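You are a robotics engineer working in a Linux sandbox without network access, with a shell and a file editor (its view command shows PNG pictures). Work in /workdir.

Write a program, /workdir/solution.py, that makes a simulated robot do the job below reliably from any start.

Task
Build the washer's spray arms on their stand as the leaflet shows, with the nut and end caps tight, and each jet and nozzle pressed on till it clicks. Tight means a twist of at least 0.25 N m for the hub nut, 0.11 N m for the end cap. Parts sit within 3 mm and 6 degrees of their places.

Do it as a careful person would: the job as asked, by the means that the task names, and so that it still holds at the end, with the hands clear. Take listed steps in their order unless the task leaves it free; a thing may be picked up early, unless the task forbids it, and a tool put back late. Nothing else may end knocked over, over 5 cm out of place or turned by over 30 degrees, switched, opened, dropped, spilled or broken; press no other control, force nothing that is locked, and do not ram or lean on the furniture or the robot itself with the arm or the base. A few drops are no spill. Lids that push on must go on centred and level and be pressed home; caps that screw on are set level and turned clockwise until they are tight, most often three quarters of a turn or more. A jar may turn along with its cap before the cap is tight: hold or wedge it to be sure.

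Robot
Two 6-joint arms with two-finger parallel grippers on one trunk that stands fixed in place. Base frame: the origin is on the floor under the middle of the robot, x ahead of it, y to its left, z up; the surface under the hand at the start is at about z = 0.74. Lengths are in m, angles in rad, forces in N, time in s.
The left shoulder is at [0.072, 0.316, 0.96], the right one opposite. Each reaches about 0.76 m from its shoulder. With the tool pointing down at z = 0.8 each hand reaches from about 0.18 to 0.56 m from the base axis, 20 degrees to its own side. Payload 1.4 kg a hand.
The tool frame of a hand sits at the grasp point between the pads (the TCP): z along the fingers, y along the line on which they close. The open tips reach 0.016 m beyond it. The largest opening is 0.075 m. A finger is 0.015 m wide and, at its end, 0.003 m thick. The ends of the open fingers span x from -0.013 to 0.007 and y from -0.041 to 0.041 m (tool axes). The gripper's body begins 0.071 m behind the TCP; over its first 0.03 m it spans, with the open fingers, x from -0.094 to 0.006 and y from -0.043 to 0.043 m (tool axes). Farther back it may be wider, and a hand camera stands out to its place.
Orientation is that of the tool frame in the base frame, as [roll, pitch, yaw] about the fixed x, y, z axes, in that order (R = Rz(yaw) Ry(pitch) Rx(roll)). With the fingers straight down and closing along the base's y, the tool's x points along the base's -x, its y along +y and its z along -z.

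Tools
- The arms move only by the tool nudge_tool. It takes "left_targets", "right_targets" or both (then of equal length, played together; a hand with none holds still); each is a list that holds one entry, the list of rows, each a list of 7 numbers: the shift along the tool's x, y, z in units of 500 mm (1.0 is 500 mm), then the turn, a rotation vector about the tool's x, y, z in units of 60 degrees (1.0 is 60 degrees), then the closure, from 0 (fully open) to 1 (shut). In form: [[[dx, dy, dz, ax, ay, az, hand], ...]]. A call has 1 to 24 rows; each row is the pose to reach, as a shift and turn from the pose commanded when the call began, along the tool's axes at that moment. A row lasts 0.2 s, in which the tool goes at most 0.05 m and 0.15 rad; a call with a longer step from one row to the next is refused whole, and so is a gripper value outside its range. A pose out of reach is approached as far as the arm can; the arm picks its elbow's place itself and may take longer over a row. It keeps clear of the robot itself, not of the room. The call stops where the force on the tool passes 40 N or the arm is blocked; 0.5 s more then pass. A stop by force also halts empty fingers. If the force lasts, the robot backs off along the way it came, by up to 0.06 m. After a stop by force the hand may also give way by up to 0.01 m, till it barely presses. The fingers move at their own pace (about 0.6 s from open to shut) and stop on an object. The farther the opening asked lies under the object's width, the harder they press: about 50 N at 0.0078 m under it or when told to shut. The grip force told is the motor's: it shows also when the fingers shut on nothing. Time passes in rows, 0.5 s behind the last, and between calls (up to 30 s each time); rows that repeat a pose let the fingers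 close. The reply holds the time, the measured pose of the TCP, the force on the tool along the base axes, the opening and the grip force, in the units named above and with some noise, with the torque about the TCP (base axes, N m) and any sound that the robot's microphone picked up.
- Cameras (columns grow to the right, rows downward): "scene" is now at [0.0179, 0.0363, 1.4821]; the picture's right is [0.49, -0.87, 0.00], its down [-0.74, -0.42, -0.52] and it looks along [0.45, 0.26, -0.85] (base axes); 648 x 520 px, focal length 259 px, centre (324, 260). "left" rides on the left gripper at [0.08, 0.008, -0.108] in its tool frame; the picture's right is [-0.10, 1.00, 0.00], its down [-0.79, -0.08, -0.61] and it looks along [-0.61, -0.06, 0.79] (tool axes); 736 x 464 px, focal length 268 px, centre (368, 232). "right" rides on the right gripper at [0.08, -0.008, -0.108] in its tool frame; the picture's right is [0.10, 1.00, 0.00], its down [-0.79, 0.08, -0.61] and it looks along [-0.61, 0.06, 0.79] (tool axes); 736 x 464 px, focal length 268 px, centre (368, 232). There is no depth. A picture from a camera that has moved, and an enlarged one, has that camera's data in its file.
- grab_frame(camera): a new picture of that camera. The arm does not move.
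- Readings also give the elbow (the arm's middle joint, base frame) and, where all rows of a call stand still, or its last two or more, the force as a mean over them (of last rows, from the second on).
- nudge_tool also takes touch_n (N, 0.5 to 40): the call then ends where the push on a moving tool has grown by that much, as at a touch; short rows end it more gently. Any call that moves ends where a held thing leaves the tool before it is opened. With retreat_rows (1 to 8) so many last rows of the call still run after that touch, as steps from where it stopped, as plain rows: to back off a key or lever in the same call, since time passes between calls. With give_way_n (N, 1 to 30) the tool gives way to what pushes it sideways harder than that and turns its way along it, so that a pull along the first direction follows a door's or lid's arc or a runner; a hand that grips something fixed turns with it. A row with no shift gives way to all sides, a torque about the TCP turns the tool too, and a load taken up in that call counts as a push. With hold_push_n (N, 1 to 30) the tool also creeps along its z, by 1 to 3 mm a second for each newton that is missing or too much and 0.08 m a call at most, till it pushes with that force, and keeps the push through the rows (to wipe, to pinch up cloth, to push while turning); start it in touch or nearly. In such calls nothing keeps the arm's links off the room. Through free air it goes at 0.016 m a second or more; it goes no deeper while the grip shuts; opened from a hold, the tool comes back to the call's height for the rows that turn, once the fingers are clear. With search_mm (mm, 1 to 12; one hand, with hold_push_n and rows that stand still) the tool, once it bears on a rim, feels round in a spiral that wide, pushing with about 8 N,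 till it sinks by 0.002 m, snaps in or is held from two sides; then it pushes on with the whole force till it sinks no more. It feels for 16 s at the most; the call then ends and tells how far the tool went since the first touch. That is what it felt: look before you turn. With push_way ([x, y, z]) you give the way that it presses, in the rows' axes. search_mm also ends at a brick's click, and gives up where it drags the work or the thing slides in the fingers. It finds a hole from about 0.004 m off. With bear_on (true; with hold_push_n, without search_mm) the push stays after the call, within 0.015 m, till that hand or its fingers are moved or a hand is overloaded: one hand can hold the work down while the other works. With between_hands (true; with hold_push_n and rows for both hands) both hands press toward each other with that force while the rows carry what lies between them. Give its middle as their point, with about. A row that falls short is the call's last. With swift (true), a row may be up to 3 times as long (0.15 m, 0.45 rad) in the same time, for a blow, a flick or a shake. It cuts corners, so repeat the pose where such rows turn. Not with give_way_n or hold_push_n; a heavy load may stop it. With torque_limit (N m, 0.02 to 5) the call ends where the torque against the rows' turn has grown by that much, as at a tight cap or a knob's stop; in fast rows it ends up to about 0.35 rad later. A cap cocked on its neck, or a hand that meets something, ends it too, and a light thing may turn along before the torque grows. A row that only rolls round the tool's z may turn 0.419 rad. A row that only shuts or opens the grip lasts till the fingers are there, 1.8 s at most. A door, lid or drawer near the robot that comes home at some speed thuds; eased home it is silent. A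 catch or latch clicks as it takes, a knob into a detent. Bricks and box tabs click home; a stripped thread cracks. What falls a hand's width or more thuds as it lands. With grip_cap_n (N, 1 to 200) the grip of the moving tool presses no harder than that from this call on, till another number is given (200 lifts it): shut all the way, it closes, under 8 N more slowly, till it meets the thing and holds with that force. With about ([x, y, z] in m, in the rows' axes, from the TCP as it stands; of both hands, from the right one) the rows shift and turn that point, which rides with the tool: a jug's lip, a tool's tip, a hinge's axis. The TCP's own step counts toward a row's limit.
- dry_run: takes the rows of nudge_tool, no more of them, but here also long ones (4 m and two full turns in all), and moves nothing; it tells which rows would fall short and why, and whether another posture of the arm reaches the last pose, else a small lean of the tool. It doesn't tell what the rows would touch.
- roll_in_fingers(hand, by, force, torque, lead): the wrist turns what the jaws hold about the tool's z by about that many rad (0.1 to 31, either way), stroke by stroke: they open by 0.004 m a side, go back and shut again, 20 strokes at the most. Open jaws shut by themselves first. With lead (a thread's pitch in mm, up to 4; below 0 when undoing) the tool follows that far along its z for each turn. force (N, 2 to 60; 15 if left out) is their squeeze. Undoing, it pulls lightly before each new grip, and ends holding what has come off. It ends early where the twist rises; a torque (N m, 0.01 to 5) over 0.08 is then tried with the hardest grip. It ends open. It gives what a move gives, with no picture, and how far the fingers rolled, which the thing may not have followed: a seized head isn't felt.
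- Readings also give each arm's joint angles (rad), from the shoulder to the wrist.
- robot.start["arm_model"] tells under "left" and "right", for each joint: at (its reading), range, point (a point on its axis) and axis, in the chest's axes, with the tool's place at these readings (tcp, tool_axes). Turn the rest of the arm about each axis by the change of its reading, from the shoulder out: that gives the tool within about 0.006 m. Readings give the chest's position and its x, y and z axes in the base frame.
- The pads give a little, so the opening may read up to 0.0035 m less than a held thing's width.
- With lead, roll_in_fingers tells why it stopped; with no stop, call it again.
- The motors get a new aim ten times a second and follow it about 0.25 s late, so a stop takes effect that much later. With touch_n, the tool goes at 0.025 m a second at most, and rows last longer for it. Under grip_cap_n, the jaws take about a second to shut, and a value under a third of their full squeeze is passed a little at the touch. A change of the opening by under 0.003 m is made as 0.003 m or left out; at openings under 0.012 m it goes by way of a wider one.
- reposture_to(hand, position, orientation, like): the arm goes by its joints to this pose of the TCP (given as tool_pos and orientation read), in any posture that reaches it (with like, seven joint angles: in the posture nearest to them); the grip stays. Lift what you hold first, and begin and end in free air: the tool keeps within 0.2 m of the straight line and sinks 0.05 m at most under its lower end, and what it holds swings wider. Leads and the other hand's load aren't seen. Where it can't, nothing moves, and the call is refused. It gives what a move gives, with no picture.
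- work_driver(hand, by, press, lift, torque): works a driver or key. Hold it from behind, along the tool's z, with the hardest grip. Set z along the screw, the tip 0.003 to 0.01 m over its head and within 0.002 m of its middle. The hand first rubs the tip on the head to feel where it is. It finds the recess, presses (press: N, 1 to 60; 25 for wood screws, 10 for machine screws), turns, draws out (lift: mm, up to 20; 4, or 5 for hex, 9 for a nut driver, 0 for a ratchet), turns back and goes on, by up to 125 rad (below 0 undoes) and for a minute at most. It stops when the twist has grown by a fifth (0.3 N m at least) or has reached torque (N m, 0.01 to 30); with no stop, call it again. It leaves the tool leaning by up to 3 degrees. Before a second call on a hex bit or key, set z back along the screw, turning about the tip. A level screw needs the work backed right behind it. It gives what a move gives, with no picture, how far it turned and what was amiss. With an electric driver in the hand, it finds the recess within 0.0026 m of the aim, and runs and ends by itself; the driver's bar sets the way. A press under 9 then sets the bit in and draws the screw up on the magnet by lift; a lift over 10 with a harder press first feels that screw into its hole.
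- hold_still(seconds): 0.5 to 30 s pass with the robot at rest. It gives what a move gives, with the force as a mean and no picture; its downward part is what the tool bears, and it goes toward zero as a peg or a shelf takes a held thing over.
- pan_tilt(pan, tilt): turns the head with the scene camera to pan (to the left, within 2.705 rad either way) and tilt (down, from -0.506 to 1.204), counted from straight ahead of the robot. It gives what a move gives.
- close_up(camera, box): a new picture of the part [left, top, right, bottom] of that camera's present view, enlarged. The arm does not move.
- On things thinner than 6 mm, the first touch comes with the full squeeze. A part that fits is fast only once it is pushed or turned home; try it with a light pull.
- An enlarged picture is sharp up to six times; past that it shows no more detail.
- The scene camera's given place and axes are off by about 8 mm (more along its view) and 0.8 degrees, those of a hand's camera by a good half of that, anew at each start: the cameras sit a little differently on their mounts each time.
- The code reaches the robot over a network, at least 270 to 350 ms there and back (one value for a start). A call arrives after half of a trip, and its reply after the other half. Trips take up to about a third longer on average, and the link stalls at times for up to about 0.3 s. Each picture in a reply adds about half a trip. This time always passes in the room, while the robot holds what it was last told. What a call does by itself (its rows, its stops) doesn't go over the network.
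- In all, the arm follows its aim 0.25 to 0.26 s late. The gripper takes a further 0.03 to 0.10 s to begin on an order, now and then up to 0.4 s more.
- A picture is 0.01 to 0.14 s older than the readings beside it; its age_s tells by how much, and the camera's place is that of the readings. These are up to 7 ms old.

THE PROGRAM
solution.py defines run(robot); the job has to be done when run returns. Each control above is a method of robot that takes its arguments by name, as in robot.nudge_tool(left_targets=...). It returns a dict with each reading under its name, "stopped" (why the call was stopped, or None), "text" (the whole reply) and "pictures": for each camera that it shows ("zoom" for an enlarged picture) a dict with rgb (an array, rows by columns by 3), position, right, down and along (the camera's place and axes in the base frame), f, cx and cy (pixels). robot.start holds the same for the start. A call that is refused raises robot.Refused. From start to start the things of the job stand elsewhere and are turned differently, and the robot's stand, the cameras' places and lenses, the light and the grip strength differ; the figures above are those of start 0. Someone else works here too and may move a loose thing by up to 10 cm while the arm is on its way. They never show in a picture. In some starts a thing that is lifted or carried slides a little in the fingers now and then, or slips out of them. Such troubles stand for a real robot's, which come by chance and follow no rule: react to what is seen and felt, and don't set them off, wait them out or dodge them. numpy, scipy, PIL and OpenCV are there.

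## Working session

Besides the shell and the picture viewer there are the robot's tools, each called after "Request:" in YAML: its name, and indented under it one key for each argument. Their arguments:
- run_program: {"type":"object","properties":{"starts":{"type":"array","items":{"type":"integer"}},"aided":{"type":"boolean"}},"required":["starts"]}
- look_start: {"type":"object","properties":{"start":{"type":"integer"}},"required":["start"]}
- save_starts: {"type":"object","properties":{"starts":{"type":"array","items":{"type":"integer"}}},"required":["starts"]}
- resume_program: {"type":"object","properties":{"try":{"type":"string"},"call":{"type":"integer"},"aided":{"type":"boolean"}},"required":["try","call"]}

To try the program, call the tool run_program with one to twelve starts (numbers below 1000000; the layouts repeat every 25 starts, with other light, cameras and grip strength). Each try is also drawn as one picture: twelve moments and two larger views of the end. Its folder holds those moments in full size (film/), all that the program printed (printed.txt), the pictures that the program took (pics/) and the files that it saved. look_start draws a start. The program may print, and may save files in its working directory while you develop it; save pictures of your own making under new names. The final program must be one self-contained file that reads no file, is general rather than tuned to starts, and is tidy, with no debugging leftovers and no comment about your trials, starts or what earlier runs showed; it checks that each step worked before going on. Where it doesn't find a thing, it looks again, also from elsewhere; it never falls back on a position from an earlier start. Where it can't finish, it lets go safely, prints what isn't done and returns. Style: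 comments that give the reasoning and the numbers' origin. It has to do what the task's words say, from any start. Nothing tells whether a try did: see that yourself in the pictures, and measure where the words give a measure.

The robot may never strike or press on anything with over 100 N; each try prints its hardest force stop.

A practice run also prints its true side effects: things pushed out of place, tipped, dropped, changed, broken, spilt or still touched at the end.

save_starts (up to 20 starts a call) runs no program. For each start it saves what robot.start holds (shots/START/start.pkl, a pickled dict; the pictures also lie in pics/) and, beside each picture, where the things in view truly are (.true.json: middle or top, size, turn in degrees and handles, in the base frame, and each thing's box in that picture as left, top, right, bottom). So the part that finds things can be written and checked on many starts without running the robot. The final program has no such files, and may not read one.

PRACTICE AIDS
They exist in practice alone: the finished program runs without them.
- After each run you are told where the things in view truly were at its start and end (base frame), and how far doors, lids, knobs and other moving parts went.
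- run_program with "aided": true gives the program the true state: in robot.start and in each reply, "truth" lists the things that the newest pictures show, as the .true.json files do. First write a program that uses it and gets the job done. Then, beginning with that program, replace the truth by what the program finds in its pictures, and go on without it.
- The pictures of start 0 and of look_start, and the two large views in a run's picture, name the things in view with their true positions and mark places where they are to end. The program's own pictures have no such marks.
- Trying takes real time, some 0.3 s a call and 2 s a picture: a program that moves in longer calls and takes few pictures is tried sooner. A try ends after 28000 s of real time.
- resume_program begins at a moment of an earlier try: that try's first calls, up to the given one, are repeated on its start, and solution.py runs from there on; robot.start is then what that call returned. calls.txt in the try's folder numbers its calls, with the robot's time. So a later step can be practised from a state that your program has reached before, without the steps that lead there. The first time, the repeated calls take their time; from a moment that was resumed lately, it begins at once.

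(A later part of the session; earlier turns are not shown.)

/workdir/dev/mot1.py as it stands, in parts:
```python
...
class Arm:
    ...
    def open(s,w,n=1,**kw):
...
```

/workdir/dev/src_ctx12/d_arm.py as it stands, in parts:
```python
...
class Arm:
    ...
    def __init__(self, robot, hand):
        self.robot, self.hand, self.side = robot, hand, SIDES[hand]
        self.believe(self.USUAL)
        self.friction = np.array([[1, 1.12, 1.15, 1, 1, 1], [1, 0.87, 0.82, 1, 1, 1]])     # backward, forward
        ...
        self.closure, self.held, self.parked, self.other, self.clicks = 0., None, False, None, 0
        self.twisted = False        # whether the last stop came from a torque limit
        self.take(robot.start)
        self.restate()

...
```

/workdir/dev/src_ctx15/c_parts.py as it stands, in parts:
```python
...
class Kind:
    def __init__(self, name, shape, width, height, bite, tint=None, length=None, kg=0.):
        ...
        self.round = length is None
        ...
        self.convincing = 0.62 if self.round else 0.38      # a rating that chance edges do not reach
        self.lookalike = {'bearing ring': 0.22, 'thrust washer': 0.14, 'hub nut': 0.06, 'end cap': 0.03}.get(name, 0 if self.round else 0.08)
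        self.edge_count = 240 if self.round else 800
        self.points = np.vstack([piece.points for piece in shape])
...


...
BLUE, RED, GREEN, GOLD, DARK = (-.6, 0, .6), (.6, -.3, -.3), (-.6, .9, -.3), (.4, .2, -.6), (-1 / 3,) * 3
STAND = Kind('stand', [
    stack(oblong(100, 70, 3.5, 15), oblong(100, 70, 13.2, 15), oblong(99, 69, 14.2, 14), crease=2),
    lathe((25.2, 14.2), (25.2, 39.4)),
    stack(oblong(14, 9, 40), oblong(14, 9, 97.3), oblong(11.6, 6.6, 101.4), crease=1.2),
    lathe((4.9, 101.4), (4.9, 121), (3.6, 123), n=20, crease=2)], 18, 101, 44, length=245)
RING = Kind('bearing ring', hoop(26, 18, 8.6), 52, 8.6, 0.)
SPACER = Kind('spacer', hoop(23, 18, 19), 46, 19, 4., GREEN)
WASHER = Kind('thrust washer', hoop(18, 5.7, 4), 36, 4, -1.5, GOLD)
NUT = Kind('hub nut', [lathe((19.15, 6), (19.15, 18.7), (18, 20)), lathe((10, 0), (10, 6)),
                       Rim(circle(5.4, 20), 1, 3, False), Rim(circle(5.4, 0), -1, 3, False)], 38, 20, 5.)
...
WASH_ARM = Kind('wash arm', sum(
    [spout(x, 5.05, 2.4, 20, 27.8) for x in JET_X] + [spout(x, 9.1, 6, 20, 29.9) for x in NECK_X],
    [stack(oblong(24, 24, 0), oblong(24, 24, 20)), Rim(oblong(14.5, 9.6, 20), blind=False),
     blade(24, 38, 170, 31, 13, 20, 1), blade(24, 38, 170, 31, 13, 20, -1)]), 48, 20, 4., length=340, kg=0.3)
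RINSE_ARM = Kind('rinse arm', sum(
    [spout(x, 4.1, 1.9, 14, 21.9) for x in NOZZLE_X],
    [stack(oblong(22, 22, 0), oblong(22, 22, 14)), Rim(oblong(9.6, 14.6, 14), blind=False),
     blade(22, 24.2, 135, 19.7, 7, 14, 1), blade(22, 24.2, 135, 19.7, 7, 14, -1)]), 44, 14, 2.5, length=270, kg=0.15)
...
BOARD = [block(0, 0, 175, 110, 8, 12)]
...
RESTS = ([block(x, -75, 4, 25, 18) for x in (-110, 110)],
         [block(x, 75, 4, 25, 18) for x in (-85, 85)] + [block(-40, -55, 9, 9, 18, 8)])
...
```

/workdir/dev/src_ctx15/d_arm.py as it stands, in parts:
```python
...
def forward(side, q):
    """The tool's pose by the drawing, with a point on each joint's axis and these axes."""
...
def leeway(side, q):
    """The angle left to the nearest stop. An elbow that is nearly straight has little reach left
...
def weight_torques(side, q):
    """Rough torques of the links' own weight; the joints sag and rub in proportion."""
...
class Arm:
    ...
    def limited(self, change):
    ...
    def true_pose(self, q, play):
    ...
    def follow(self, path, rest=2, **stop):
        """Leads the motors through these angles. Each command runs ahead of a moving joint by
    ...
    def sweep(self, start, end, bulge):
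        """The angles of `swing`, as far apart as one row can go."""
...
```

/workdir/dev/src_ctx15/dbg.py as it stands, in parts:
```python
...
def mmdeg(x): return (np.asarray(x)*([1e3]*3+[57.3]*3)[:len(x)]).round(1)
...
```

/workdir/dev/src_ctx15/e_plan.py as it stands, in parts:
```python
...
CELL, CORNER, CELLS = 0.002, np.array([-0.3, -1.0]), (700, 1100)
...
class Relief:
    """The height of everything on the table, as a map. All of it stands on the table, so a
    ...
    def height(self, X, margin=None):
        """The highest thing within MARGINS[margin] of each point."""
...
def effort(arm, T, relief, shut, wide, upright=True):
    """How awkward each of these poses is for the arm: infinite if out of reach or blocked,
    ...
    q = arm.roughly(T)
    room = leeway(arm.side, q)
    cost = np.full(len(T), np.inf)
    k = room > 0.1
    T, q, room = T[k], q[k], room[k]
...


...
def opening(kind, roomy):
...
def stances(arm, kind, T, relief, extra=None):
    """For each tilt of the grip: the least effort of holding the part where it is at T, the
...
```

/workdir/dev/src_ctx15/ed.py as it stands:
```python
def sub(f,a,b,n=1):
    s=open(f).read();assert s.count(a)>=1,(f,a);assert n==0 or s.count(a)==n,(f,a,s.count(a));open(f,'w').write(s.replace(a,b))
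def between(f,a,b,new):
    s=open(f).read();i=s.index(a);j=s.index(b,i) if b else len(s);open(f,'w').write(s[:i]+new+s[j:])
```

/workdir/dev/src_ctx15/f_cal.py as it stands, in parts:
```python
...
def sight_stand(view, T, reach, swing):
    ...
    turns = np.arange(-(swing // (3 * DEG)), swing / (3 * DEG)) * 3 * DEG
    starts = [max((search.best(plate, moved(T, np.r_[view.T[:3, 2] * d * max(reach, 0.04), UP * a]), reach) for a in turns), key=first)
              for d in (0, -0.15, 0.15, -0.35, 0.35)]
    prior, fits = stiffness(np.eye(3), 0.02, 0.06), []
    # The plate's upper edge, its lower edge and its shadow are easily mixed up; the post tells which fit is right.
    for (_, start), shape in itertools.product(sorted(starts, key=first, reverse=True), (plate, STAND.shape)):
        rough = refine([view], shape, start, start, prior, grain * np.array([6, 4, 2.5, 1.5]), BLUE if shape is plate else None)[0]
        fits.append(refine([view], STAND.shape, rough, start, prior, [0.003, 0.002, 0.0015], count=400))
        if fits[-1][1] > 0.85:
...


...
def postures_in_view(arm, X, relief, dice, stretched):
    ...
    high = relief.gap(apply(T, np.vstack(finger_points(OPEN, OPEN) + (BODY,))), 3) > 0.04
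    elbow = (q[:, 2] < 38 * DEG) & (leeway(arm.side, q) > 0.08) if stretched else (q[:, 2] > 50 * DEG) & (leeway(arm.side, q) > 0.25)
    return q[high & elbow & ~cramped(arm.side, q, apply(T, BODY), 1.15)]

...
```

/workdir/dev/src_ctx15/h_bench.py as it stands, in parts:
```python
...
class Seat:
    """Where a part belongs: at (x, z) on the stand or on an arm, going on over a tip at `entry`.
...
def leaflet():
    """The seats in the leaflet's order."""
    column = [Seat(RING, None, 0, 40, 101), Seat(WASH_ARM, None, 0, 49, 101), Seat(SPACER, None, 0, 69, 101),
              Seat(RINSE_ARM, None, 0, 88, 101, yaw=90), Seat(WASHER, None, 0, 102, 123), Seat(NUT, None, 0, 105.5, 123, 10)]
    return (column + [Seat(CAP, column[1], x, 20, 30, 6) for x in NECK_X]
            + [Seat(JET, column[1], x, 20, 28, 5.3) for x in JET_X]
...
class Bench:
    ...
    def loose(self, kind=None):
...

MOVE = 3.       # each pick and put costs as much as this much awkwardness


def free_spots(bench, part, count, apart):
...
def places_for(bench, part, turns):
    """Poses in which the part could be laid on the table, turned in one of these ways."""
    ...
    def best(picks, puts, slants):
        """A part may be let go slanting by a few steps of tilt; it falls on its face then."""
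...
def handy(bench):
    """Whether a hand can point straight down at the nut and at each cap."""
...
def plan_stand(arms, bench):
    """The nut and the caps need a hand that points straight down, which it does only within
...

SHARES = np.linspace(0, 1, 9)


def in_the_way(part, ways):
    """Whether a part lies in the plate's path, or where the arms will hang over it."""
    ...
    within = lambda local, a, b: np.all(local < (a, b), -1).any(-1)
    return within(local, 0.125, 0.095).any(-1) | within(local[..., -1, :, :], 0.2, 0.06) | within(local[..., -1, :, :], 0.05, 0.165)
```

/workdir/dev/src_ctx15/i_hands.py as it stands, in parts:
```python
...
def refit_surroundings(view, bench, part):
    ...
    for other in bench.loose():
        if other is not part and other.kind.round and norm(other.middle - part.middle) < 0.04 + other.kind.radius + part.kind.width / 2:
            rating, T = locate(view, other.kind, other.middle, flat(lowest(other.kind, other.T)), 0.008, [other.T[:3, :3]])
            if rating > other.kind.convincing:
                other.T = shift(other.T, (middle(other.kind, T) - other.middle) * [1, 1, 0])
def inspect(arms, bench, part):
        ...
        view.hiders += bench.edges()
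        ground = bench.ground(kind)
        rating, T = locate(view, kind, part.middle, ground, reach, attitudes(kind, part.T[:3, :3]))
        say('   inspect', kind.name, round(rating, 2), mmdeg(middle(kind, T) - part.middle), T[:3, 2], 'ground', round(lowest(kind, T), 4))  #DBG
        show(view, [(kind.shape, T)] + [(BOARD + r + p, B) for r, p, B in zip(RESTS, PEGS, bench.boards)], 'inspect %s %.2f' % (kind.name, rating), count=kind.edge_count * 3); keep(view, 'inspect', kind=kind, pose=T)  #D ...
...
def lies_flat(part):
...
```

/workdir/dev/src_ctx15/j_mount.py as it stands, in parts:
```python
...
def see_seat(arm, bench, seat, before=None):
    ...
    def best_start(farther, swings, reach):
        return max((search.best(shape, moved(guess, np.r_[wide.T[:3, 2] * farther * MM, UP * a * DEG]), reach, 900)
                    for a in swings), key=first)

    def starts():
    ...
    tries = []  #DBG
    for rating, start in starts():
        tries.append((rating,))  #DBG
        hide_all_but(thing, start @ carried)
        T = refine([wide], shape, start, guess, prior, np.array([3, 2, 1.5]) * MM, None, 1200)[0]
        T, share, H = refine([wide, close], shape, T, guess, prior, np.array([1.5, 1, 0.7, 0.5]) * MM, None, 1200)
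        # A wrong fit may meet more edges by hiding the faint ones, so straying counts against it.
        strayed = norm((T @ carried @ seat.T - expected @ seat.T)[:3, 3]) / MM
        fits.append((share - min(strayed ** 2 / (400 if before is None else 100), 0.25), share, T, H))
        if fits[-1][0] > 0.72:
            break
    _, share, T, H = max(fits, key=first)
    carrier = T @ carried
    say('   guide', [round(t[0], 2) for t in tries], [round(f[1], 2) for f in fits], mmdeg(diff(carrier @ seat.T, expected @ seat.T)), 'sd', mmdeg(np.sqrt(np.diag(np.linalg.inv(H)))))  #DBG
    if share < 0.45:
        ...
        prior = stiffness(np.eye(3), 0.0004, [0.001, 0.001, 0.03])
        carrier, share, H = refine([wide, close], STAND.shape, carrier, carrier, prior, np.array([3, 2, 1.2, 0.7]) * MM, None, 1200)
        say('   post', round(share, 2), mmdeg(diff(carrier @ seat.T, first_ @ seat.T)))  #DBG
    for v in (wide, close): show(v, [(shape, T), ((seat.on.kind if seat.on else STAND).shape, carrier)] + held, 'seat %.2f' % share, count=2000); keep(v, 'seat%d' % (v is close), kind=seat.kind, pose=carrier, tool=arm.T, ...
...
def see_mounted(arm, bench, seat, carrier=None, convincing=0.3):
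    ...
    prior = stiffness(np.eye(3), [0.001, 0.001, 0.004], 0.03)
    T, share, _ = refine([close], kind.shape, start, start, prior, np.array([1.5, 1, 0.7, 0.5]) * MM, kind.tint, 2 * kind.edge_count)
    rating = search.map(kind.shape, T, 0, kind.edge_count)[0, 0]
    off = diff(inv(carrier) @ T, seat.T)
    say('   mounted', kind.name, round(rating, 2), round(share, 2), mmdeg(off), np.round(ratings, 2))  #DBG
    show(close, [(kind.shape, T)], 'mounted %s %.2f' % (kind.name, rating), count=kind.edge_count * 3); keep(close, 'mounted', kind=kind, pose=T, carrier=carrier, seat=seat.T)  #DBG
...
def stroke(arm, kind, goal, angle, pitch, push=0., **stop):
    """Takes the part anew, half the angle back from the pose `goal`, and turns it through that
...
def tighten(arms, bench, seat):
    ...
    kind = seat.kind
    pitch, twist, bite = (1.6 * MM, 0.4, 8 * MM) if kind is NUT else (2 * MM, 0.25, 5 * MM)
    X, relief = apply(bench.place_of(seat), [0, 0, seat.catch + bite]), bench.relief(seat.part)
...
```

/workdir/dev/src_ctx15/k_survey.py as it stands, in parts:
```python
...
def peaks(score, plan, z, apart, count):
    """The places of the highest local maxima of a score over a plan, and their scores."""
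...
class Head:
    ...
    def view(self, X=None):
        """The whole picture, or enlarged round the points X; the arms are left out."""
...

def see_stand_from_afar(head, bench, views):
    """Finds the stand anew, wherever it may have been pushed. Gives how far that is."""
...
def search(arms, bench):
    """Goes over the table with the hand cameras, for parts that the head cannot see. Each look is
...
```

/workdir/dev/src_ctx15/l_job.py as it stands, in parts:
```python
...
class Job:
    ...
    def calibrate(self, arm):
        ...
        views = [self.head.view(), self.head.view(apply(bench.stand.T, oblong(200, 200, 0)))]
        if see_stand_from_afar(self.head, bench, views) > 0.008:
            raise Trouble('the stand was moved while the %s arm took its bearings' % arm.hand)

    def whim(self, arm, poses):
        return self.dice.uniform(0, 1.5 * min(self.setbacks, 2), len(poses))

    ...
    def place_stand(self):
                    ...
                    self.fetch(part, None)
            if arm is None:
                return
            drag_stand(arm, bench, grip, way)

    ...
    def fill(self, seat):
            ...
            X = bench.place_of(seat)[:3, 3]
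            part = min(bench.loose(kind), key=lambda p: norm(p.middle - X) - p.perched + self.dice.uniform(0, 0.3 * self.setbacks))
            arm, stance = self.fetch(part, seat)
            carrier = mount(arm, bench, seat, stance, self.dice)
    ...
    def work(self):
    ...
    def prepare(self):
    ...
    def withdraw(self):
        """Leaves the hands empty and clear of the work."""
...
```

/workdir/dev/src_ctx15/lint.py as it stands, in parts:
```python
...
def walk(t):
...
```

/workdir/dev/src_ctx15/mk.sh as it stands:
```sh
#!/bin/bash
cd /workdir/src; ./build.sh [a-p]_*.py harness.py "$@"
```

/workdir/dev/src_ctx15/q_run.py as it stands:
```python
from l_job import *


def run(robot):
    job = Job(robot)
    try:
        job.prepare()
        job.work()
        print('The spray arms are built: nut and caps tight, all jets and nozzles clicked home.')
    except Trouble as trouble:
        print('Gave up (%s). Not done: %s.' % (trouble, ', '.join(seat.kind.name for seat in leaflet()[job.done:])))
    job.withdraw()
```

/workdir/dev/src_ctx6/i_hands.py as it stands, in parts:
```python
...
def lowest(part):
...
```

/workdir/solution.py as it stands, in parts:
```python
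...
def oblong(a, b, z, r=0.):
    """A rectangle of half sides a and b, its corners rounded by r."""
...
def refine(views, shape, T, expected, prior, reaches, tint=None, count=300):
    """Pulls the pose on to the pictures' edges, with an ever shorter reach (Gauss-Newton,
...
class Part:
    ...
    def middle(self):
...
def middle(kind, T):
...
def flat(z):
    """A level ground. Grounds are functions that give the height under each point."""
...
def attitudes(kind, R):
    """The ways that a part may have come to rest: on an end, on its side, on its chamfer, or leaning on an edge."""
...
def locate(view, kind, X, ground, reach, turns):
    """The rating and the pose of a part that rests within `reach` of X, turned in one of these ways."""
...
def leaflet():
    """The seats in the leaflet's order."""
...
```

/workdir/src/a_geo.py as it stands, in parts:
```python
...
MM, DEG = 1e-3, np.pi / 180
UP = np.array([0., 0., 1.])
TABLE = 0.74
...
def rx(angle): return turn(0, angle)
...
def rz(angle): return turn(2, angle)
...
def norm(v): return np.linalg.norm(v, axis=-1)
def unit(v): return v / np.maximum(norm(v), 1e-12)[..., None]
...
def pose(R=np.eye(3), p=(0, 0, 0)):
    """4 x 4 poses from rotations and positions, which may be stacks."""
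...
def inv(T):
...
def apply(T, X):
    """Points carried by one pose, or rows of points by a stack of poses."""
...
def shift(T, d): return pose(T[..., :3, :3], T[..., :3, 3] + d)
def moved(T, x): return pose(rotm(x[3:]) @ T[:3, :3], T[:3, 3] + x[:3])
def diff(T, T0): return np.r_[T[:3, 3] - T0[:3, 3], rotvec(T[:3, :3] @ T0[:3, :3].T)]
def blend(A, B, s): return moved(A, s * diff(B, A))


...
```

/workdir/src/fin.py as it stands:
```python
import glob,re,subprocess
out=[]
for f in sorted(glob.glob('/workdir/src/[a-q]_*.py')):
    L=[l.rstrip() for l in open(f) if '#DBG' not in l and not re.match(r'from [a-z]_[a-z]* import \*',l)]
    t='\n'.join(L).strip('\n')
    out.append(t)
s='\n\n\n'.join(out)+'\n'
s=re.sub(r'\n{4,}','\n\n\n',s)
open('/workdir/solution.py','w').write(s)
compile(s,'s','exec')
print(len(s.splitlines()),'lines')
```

```bash
cd /workdir/src; cat > unused.py <<'EOF'
import ast,collections,re
src=open('/workdir/solution.py').read();tree=ast.parse(src)
for f in ast.walk(tree):
    if isinstance(f,ast.FunctionDef):
        st={n.id for n in ast.walk(f) if isinstance(n,ast.Name) and isinstance(n.ctx,ast.Store)}|{a.arg for a in f.args.args}
        ld={n.id for n in ast.walk(f) if isinstance(n,ast.Name) and isinstance(n.ctx,ast.Load)}
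        u=st-ld-{'_','self','cls'}
        if u: print('unused',f.name,u)
loads=collections.Counter([n.id for n in ast.walk(tree) if isinstance(n,ast.Name) and isinstance(n.ctx,ast.Load)]+[n.attr for n in ast.walk(tree) if isinstance(n,ast.Attribute) and isinstance(n.ctx,ast.Load)])
for n in ast.walk(tree):
    if isinstance(n,(ast.FunctionDef,ast.ClassDef)) and not loads[n.name] and not n.name.startswith('__'): print('never called',n.name)
    if isinstance(n,ast.Attribute) and isinstance(n.ctx,ast.Store) and not loads[n.attr]: print('attr never read',n.attr)
for n in tree.body:
    if isinstance(n,ast.Assign):
        for t in ast.walk(n):
            if isinstance(t,ast.Name) and isinstance(t.ctx,ast.Store) and not loads[t.id]: print('const',t.id)
EOF
python unused.py; awk 'length>120 && length<=130{print FNR": "$0}' ../solution.py; grep -n "truth\|open(\|pickle\|print(" ../solution.py
```

```text
unused see_seat {'rating'}
unused see_mounted {'share'}
unused see_stand_from_afar {'head'}
unused hides {'eye'}
unused whim {'arm'}
never called blend
403:         self.feet = self.points if self.round else np.vstack([self.points, np.outer(np.linspace(-1, 1, 41), [self.radius, 0, 0])])
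411:         half = np.vstack([np.c_[tip - corner + r * np.cos(a), tip_width / 2 - corner + r * np.sin(a), np.full(len(a), z)],
588:         self.twisted, self.stops = False, []        # whether the last stop came from a torque limit; poses of other stops
622:         read, true = (np.array([forward(self.side, q + k * self.twist(q, 0))[0][:3, 3] for q in postures]) for k in (0, 1))
634:         return e[self.OFFSET] + e[self.SAG] * weight_torques(self.side, q) - e[self.BACKLASH] * play + self.limited(change)
992:             close = sum(np.sum(X[..., 2] - relief.height(X, margin) < 0.012) * weight for margin, weight in ((3, 1), (2, 5)))
1003:     arm.follow(rise + corner(rise[-1], up) + arm.sweep(rise[-1], sink[0], bulge) + corner(sink[0], down) + sink[1:], rest)
1092:         return np.array([W @ diff(stand, arm.true_pose(q, play) @ arm.lens @ seen) for q, play, stand, seen, W in sightings])
1113:     T = T[(c[:, 2] > 0.15) & (norm(c) < near) & (np.abs(c[:, 0] / c[:, 2]) < aside) & (np.abs(c[:, 1] / c[:, 2] + 0.42) < 0.16)]
1150:                 sightings.append((arm.q, arm.play, stand, inv(view.T) @ seen[0], np.linalg.inv(np.linalg.cholesky(spread))))
1271:               Seat(RINSE_ARM, None, 0, 88, 101, yaw=90), Seat(WASHER, None, 0, 102, 123), Seat(NUT, None, 0, 105.5, 123, 10)]
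1310:         return all(norm(part.middle - other.middle) > 0.8 * min(part.kind.radius, other.kind.radius) for other in self.loose())
1344:         things = [(BOARD + rests * rested, T) for rests, T in zip(RESTS, self.boards)] + [(STAND.shape[:1], self.stand.T)]
1444:         rest = np.array([best(stop, mounts, (0,))[0] if seat else MOVE * (1 - T[2, 2]) for stop, T in zip(stops, poses)])
1578:             rating, T = locate(view, other.kind, other.middle, flat(lowest(other.kind, other.T)), 0.008, [other.T[:3, :3]])
1612:         seen, share, _ = refine([view], kind.shape, start, guess, prior, np.array(reaches) * MM, kind.tint, 2 * kind.edge_count)
1720:     poses = np.reshape(places_for(bench, part, [rz(a) @ R for R in leans for a in np.arange(0, 360, 20) * DEG]), (-1, 4, 4))
1757:         cost = effort(arm, P, relief, kind.width, opening(kind, True)) + 2 * askew + np.abs(P[:, 2, 0]) - depth / 2 + high / 4
1808:             yield np.r_[X[:2], top - 0.002], length * way, min(min(stances(a, kind, there, relief)[0].min() for a in arms), 20)
1820:             cost += 2 * P[:, :3, 2] @ (4 * UP if lies_flat(part) else unit(stroke))     # a hook is upright, a rake trails
1831:     part.T = shift(part.T, (0.7 if lies_flat(part) else 0.4) * stroke)       # it slips from under the fingers at some point
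1895:         yield from sorted((best_start(d, (-4, -2, 0, 2, 4), 0.014) for d in (0, -3, 3, -6, 6, -10, 10)), key=first, reverse=True)
1958:         over = sides[np.argmin(np.minimum(effort(arm, sides, bench.relief(), arm.width, arm.width) + [0, 0, 5], [99, 99, 9]))]
2227:         tries = [search.best(kind.shape, pose(rz(yaw) @ rx(roll), X + abs(np.sin(roll)) * kind.width / 2 * UP), 0.24, 200)
2233:         fits += [locate(plan, kind, middle(kind, T), bench.ground(kind), 0.02, attitudes(kind, T[:3, :3])) for T in places]
2258:             for X, strength in peaks(score, coarse, TABLE + 0.015, kind.radius / grain, count + (6 if hue is None else 2)):
2305:         return [self.view(apply(frame, oblong(180, 240, 0) + [x, y, 0])) for x in (-0.205, 0.095) for y in (-0.42, 0, 0.42)]
2375:     spots = apply(bench.frame, [[x, y, 0.015] for x in np.arange(-0.36, 0.3, 0.03) for y in np.arange(-0.6, 0.61, 0.03)])
2503:             arm, grip, way = plan_stand(arms, bench) if drags_left and not handy(bench) else (None, None, bench.stand.T[None])
566:    # What parts the readings from the truth, and the spread expected of each: joint offsets,
611:    # -- readings and truth
1732:def lower_and_open(arm, bench):
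2319:            print(trouble)
2419:                print('Setback:', trouble)
2565:                print('Could not withdraw:', trouble)
2573:        print('The spray arms are built: nut and caps tight, all jets and nozzles clicked home.')
2575:        print('Gave up (%s). Not done: %s.' % (trouble, ', '.join(seat.kind.name for seat in leaflet()[job.done:])))
```

```bash
cd /workdir/src; cp ../solution.py /tmp/before.py; cat > /tmp/e.py <<'EOF'
from ed import *
sub('a_geo.py','def blend(A, B, s): return moved(A, s * diff(B, A))\n','')
f='c_parts.py'
sub(f,'''        self.lookalike = {'bearing ring': 0.22, 'thrust washer': 0.14, 'hub nut': 0.06, 'end cap': 0.03}.get(name, 0 if self.round else 0.08)
''','''        # Plain shapes are mimicked by other parts and by shadows, so they have to rate that much higher.
        margins = {'bearing ring': 0.22, 'thrust washer': 0.14, 'hub nut': 0.06, 'end cap': 0.03}
        self.lookalike = margins.get(name, 0) if self.round else 0.08
''')
sub(f,'''        self.feet = self.points if self.round else np.vstack([self.points, np.outer(np.linspace(-1, 1, 41), [self.radius, 0, 0])])
''','''        keel = np.outer(np.linspace(-1, 1, 41), [self.radius, 0, 0])       # an arm may lie on a rest anywhere along it
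        self.feet = self.points if self.round else np.vstack([self.points, keel])
''')
sub(f,'''        half = np.vstack([np.c_[tip - corner + r * np.cos(a), tip_width / 2 - corner + r * np.sin(a), np.full(len(a), z)],
                          [root, w, z]])
''','''        arc = np.c_[tip - corner + r * np.cos(a), tip_width / 2 - corner + r * np.sin(a), np.full(len(a), z)]
        half = np.vstack([arc, [root, w, z]])
''')
f='d_arm.py'
sub(f,'''        self.twisted, self.stops = False, []        # whether the last stop came from a torque limit; poses of other stops
''','''        self.twisted = False        # whether the last stop came from a torque limit
        self.stops = []             # the poses of all other stops
''')
sub(f,'''        read, true = (np.array([forward(self.side, q + k * self.twist(q, 0))[0][:3, 3] for q in postures]) for k in (0, 1))
''','''        read, true = (np.array([forward(self.side, q + k * self.twist(q, 0))[0][:3, 3] for q in postures])
                      for k in (0, 1))
''')
sub(f,'''        return e[self.OFFSET] + e[self.SAG] * weight_torques(self.side, q) - e[self.BACKLASH] * play + self.limited(change)
''','''        sag = e[self.SAG] * weight_torques(self.side, q)
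        return e[self.OFFSET] + sag - e[self.BACKLASH] * play + self.limited(change)
''')
f='e_plan.py'
sub(f,'''            close = sum(np.sum(X[..., 2] - relief.height(X, margin) < 0.012) * weight for margin, weight in ((3, 1), (2, 5)))
''','''            close = sum(np.sum(X[..., 2] - relief.height(X, margin) < 0.012) * weight
                        for margin, weight in ((3, 1), (2, 5)))
''')
sub(f,'''    arm.follow(rise + corner(rise[-1], up) + arm.sweep(rise[-1], sink[0], bulge) + corner(sink[0], down) + sink[1:], rest)
''','''    across = arm.sweep(rise[-1], sink[0], bulge)
    arm.follow(rise + corner(rise[-1], up) + across + corner(sink[0], down) + sink[1:], rest)
''')
f='f_cal.py'
sub(f,'''    starts = [max((search.best(plate, moved(T, np.r_[view.T[:3, 2] * d * max(reach, 0.04), UP * a]), reach) for a in turns), key=first)
              for d in (0, -0.15, 0.15, -0.35, 0.35)]
''','''    depths = [view.T[:3, 2] * d * max(reach, 0.04) for d in (0, -0.15, 0.15, -0.35, 0.35)]
    starts = [max((search.best(plate, moved(T, np.r_[d, UP * a]), reach) for a in turns), key=first) for d in depths]
''')
sub(f,'''        rough = refine([view], shape, start, start, prior, grain * np.array([6, 4, 2.5, 1.5]), BLUE if shape is plate else None)[0]
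''','''        tint = BLUE if shape is plate else None
        rough = refine([view], shape, start, start, prior, grain * np.array([6, 4, 2.5, 1.5]), tint)[0]
''')
sub(f,'''        return np.array([W @ diff(stand, arm.true_pose(q, play) @ arm.lens @ seen) for q, play, stand, seen, W in sightings])
''','''        return np.array([W @ diff(stand, arm.true_pose(q, play) @ arm.lens @ seen)
                         for q, play, stand, seen, W in sightings])
''')
sub(f,'''    T = T[(c[:, 2] > 0.15) & (norm(c) < near) & (np.abs(c[:, 0] / c[:, 2]) < aside) & (np.abs(c[:, 1] / c[:, 2] + 0.42) < 0.16)]
''','''    framed = (np.abs(c[:, 0] / c[:, 2]) < aside) & (np.abs(c[:, 1] / c[:, 2] + 0.42) < 0.16)
    T = T[(c[:, 2] > 0.15) & (norm(c) < near) & framed]
''')
sub(f,'''    elbow = (q[:, 2] < 38 * DEG) & (leeway(arm.side, q) > 0.08) if stretched else (q[:, 2] > 50 * DEG) & (leeway(arm.side, q) > 0.25)
''','''    room = leeway(arm.side, q)
    elbow = (q[:, 2] < 38 * DEG) & (room > 0.08) if stretched else (q[:, 2] > 50 * DEG) & (room > 0.25)
''')
sub(f,'''                sightings.append((arm.q, arm.play, stand, inv(view.T) @ seen[0], np.linalg.inv(np.linalg.cholesky(spread))))
''','''                weight = np.linalg.inv(np.linalg.cholesky(spread))
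                sightings.append((arm.q, arm.play, stand, inv(view.T) @ seen[0], weight))
''')
f='h_bench.py'
sub(f,'''    """The seats in the leaflet's order."""
    column = [Seat(RING, None, 0, 40, 101), Seat(WASH_ARM, None, 0, 49, 101), Seat(SPACER, None, 0, 69, 101),
              Seat(RINSE_ARM, None, 0, 88, 101, yaw=90), Seat(WASHER, None, 0, 102, 123), Seat(NUT, None, 0, 105.5, 123, 10)]
''','''    """The seats in the leaflet's order. On the post, the parts' heights add up from the stand's collar."""
    column = [Seat(RING, None, 0, 40, 101), Seat(WASH_ARM, None, 0, 49, 101), Seat(SPACER, None, 0, 69, 101),
              Seat(RINSE_ARM, None, 0, 88, 101, yaw=90), Seat(WASHER, None, 0, 102, 123),
              Seat(NUT, None, 0, 105.5, 123, 10)]
''')
sub(f,'''        return all(norm(part.middle - other.middle) > 0.8 * min(part.kind.radius, other.kind.radius) for other in self.loose())
''','''        return all(norm(part.middle - other.middle) > 0.8 * min(part.kind.radius, other.kind.radius)
                   for other in self.loose())
''')
sub(f,'''        things = [(BOARD + rests * rested, T) for rests, T in zip(RESTS, self.boards)] + [(STAND.shape[:1], self.stand.T)]
        relief = Relief(np.full(CELLS, TABLE, np.float32), things)
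''','''        boards = [(BOARD + rests * rested, T) for rests, T in zip(RESTS, self.boards)]
        relief = Relief(np.full(CELLS, TABLE, np.float32), boards + [(STAND.shape[:1], self.stand.T)])
''')
sub(f,'''        rest = np.array([best(stop, mounts, (0,))[0] if seat else MOVE * (1 - T[2, 2]) for stop, T in zip(stops, poses)])
''','''        rest = np.array([best(stop, mounts, (0,))[0] if seat else MOVE * (1 - T[2, 2])
                         for stop, T in zip(stops, poses)])
''')
sub(f,'''    return within(local, 0.125, 0.095).any(-1) | within(local[..., -1, :, :], 0.2, 0.06) | within(local[..., -1, :, :], 0.05, 0.165)''',
'''    at_end = local[..., -1, :, :]
    return within(local, 0.125, 0.095).any(-1) | within(at_end, 0.2, 0.06) | within(at_end, 0.05, 0.165)''')
sub(f,'''

SHARES = np.linspace(0, 1, 9)
''','')
sub(f,'''MOVE = 3.       # each pick and put costs as much as this much awkwardness
''','''MOVE = 3.       # each pick and put costs as much as this much awkwardness
SHARES = np.linspace(0, 1, 9)       # of the stand's way, at which that way is checked
''')
f='i_hands.py'
sub(f,'''        if other is not part and other.kind.round and norm(other.middle - part.middle) < 0.04 + other.kind.radius + part.kind.width / 2:
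            rating, T = locate(view, other.kind, other.middle, flat(lowest(other.kind, other.T)), 0.008, [other.T[:3, :3]])
''','''        near = norm(other.middle - part.middle) < 0.04 + other.kind.radius + part.kind.width / 2
        if other is not part and other.kind.round and near:
            ground = flat(lowest(other.kind, other.T))
            rating, T = locate(view, other.kind, other.middle, ground, 0.008, [other.T[:3, :3]])
''')
sub(f,'''        seen, share, _ = refine([view], kind.shape, start, guess, prior, np.array(reaches) * MM, kind.tint, 2 * kind.edge_count)
''','''        seen, share, _ = refine([view], kind.shape, start, guess, prior, np.array(reaches) * MM,
                                kind.tint, 2 * kind.edge_count)
''')
sub(f,'''    poses = np.reshape(places_for(bench, part, [rz(a) @ R for R in leans for a in np.arange(0, 360, 20) * DEG]), (-1, 4, 4))
''','''    turns = [rz(a) @ R for R in leans for a in np.arange(0, 360, 20) * DEG]
    poses = np.reshape(places_for(bench, part, turns), (-1, 4, 4))
''')
sub(f,'''        cost = effort(arm, P, relief, kind.width, opening(kind, True)) + 2 * askew + np.abs(P[:, 2, 0]) - depth / 2 + high / 4
''','''        cost = effort(arm, P, relief, kind.width, opening(kind, True))
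        cost += 2 * askew + np.abs(P[:, 2, 0]) - depth / 2 + high / 4
''')
sub(f,'''            yield np.r_[X[:2], top - 0.002], length * way, min(min(stances(a, kind, there, relief)[0].min() for a in arms), 20)
''','''            cost = min(stances(hand, kind, there, relief)[0].min() for hand in arms)
            yield np.r_[X[:2], top - 0.002], length * way, min(cost, 20)
''')
sub(f,'''            cost += 2 * P[:, :3, 2] @ (4 * UP if lies_flat(part) else unit(stroke))     # a hook is upright, a rake trails
''','''            # Fingers hook best when upright, and rake best when they point against the stroke.
            cost += 2 * P[:, :3, 2] @ (4 * UP if lies_flat(part) else unit(stroke))
''')
sub(f,'''    part.T = shift(part.T, (0.7 if lies_flat(part) else 0.4) * stroke)       # it slips from under the fingers at some point
''','''    # It slips from under the fingers at some point.
    part.T = shift(part.T, (0.7 if lies_flat(part) else 0.4) * stroke)
''')
f='j_mount.py'
sub(f,'''        return max((search.best(shape, moved(guess, np.r_[wide.T[:3, 2] * farther * MM, UP * a * DEG]), reach, 900)
                    for a in swings), key=first)
''','''        return max((search.best(shape, moved(guess, np.r_[wide.T[:3, 2] * farther * MM, UP * a * DEG]), reach, 900)
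                    for a in swings), key=first)
''')
sub(f,'''        yield from sorted((best_start(d, (-4, -2, 0, 2, 4), 0.014) for d in (0, -3, 3, -6, 6, -10, 10)), key=first, reverse=True)
''','''        others = [best_start(farther, (-4, -2, 0, 2, 4), 0.014) for farther in (0, -3, 3, -6, 6, -10, 10)]
        yield from sorted(others, key=first, reverse=True)
''')
sub(f,'''    for rating, start in starts():
        tries.append((rating,))  #DBG
''','''    for _, start in starts():
        tries.append((_,))  #DBG
''')
sub(f,'''        T, share, H = refine([wide, close], shape, T,''','''        T, share, _ = refine([wide, close], shape, T,''')
sub(f,''', 0.25), share, T, H))''',''', 0.25), share, T))''')
sub(f,'''    _, share, T, H = max(fits, key=first)''','''    _, share, T = max(fits, key=first)''')
sub(f,''', 'sd', mmdeg(np.sqrt(np.diag(np.linalg.inv(H)))))  #DBG''',''')  #DBG''')
sub(f,'''        carrier, share, H = refine([wide, close], STAND.shape, carrier, carrier, prior, np.array([3, 2, 1.2, 0.7]) * MM, None, 1200)
''','''        reaches = np.array([3, 2, 1.2, 0.7]) * MM
        carrier = refine([wide, close], STAND.shape, carrier, carrier, prior, reaches, None, 1200)[0]
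''')
sub(f,'''    T, share, _ = refine([close], kind.shape, start, start, prior, np.array([1.5, 1, 0.7, 0.5]) * MM, kind.tint, 2 * kind.edge_count)
''','''    reaches = np.array([1.5, 1, 0.7, 0.5]) * MM
    T = refine([close], kind.shape, start, start, prior, reaches, kind.tint, 2 * kind.edge_count)[0]
''')
sub(f,'''say('   mounted', kind.name, round(rating, 2), round(share, 2), mmdeg(off)''','''say('   mounted', kind.name, round(rating, 2), 0, mmdeg(off)''')
sub(f,'''        over = sides[np.argmin(np.minimum(effort(arm, sides, bench.relief(), arm.width, arm.width) + [0, 0, 5], [99, 99, 9]))]
''','''        cost = effort(arm, sides, bench.relief(), arm.width, arm.width) + [0, 0, 5]
        over = sides[np.argmin(np.minimum(cost, [99, 99, 9]))]
''')
sub(f,'''    pitch, twist, bite =''','''    # The twists asked lie 0.15 N m over the task's 0.25 and 0.11, for the doubt in the joints' friction.
    pitch, twist, bite =''')
f='k_survey.py'
sub(f,'''        tries = [search.best(kind.shape, pose(rz(yaw) @ rx(roll), X + abs(np.sin(roll)) * kind.width / 2 * UP), 0.24, 200)
''','''        lift = abs(np.sin(roll)) * kind.width / 2 * UP
        tries = [search.best(kind.shape, pose(rz(yaw) @ rx(roll), X + lift), 0.24, 200)
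''')
sub(f,'''        fits += [locate(plan, kind, middle(kind, T), bench.ground(kind), 0.02, attitudes(kind, T[:3, :3])) for T in places]
''','''        fits += [locate(plan, kind, middle(kind, T), bench.ground(kind), 0.02, attitudes(kind, T[:3, :3]))
                 for T in places]
''')
sub(f,'''            ground = bench.ground(kind)
            for X, strength in peaks(score, coarse, TABLE + 0.015, kind.radius / grain, count + (6 if hue is None else 2)):
''','''            ground, spare = bench.ground(kind), 6 if hue is None else 2
            for X, strength in peaks(score, coarse, TABLE + 0.015, kind.radius / grain, count + spare):
''')
sub(f,'''        return [self.view(apply(frame, oblong(180, 240, 0) + [x, y, 0])) for x in (-0.205, 0.095) for y in (-0.42, 0, 0.42)]
''','''        return [self.view(apply(frame, oblong(180, 240, 0) + [x, y, 0]))
                for x in (-0.205, 0.095) for y in (-0.42, 0, 0.42)]
''')
sub(f,'''    spots = apply(bench.frame, [[x, y, 0.015] for x in np.arange(-0.36, 0.3, 0.03) for y in np.arange(-0.6, 0.61, 0.03)])
''','''    grid = itertools.product(np.arange(-0.36, 0.3, 0.03), np.arange(-0.6, 0.61, 0.03), [0.015])
    spots = apply(bench.frame, list(grid))
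''')
sub(f,'see_stand_from_afar(head, bench, views)','see_stand_from_afar(bench, views)',2)
sub(f,'''            print(trouble)''','''            print('Looking elsewhere:', trouble)''')
f='l_job.py'
sub(f,'see_stand_from_afar(self.head, bench, views)','see_stand_from_afar(bench, views)')
sub(f,'''            arm, grip, way = plan_stand(arms, bench) if drags_left and not handy(bench) else (None, None, bench.stand.T[None])
''','''            stays = not drags_left or handy(bench)
            arm, grip, way = (None, None, bench.stand.T[None]) if stays else plan_stand(arms, bench)
''')
sub(f,'''            if arm is None:
                return
            drag''','''            if stays:
                return
            drag''')
sub(f,'''            part = min(bench.loose(kind), key=lambda p: norm(p.middle - X) - p.perched + self.dice.uniform(0, 0.3 * self.setbacks))
''','''            # The nearest goes first; after setbacks, others get their chance.
            part = min(bench.loose(kind),
                       key=lambda p: norm(p.middle - X) - p.perched + self.dice.uniform(0, 0.3 * self.setbacks))
''')
sub(f,'''    def whim(self, arm, poses):
        return''','''    def whim(self, poses):
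        """Chance costs, lest a step that has failed be tried in the very same way."""
        return''')
EOF
PYTHONPATH=. python /tmp/e.py; grep -n "whim\|extra\|outstretched" [a-q]_*.py
```

```text
e_plan.py:200:def stances(arm, kind, T, relief, extra=None):
e_plan.py:210:        more = 0 if extra is None else extra(arm, P[k])
h_bench.py:146:def outstretched(arm, P):
h_bench.py:156:def mounting_stances(arm, bench, seat, relief, whim):
h_bench.py:161:    def extra(arm, P):
h_bench.py:165:        cost = 4. * ~in_sight(relief, eyes, tip) + outstretched(arm, high) + (whim(arm, P) if whim else 0)
h_bench.py:168:    cost, P, roomy = stances(arm, seat.kind, T, relief, extra)
h_bench.py:174:def next_move(arms, bench, part, seat, whim=None):
h_bench.py:177:    in (None for the seat itself), or None if there is no way. `whim` adds to the cost of each
h_bench.py:180:    picks = [stances(arm, kind, part.T, relief, whim) for arm in arms]
h_bench.py:193:    mounts = seat and [mounting_stances(arm, bench, seat, relief, whim) for arm in arms]
h_bench.py:197:        stops = [[stances(arm, kind, T, relief, outstretched) for arm in arms] for T in poses]
l_job.py:28:                say('SETBACK', trouble, [(f.name, f.lineno) for f in traceback.extract_tb(trouble.__traceback__)][1:]); checkpoint(self, 'setback')  #DBG
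l_job.py:63:    def whim(self, poses):
l_job.py:88:            way, known = next_move(arms, bench, part, seat, self.whim), False
```

```bash
cd /workdir/src; cat > /tmp/e.py <<'EOF'
from ed import *
sub('l_job.py','def whim(self, poses):','def whim(self, _arm, poses):')
open('q_run.py','w').write('''from l_job import *


def run(robot):
    job = Job(robot)
    try:
        job.prepare()
        job.work()
        print('The spray arms are built: nut and caps tight, all jets and nozzles clicked home.')
    except Exception as trouble:        # whatever the cause, the hands still have to let go safely
        print('Gave up (%s). Not done: %s.' % (trouble, ', '.join(seat.kind.name for seat in leaflet()[job.done:])))
    job.withdraw()
''')
EOF
PYTHONPATH=. python /tmp/e.py; ./mk.sh y_run.py; python lint.py; python fin.py; python lint.py; python unused.py; awk 'length>120' ../solution.py | wc -l; diff /tmp/before.py ../solution.py | grep -c '^[<>]'; grep -n -i "start [0-9]\|trial\|earlier run\|DBG\|say(\|show(\|keep(" ../solution.py; sed -n 1,30p ../solution.py; cp ../solution.py ../dev/final_v1.py; cp *.py *.sh ../dev/src_ctx15/
```

```text
twice []
2611 lines
twice []
unused hides {'eye'}
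unused whim {'_arm'}
0
151
"""Builds the washer's spray arms on their stand, in the leaflet's order: on the post the bearing
ring, the wash arm, the spacer, the rinse arm (crosswise), the thrust washer and the hub nut; then
the two end caps, the four jets and the four nozzles.

1. The head camera finds the stand, the boards and the parts, by fitting their shapes' edges.
2. The arms' readings are degrees off, so each arm is calibrated on pictures of the stand.
3. The stand is slid to where a hand can point straight down at the nut and at both caps.
4. Each part is looked at from close by, turned over or handed over by way of the table if need
   be, and set on its seat. The held part and the seat are measured with the same hand camera,
   so that this camera's error cancels.
5. Each step is checked: by sight, by the click, or by the twist. After a setback the hands are
   freed, the table is looked over again, and the step is begun anew.

Lengths are in m and angles in rad, unless MM or DEG stands beside them. T and P are 4 x 4 poses,
R rotations, X points, q joint angles.
"""
import contextlib
import itertools

import cv2
import numpy as np
from scipy.spatial import ConvexHull
from scipy.spatial.transform import Rotation

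MM, DEG = 1e-3, np.pi / 180
UP = np.array([0., 0., 1.])
TABLE = 0.74


class Trouble(Exception):
```

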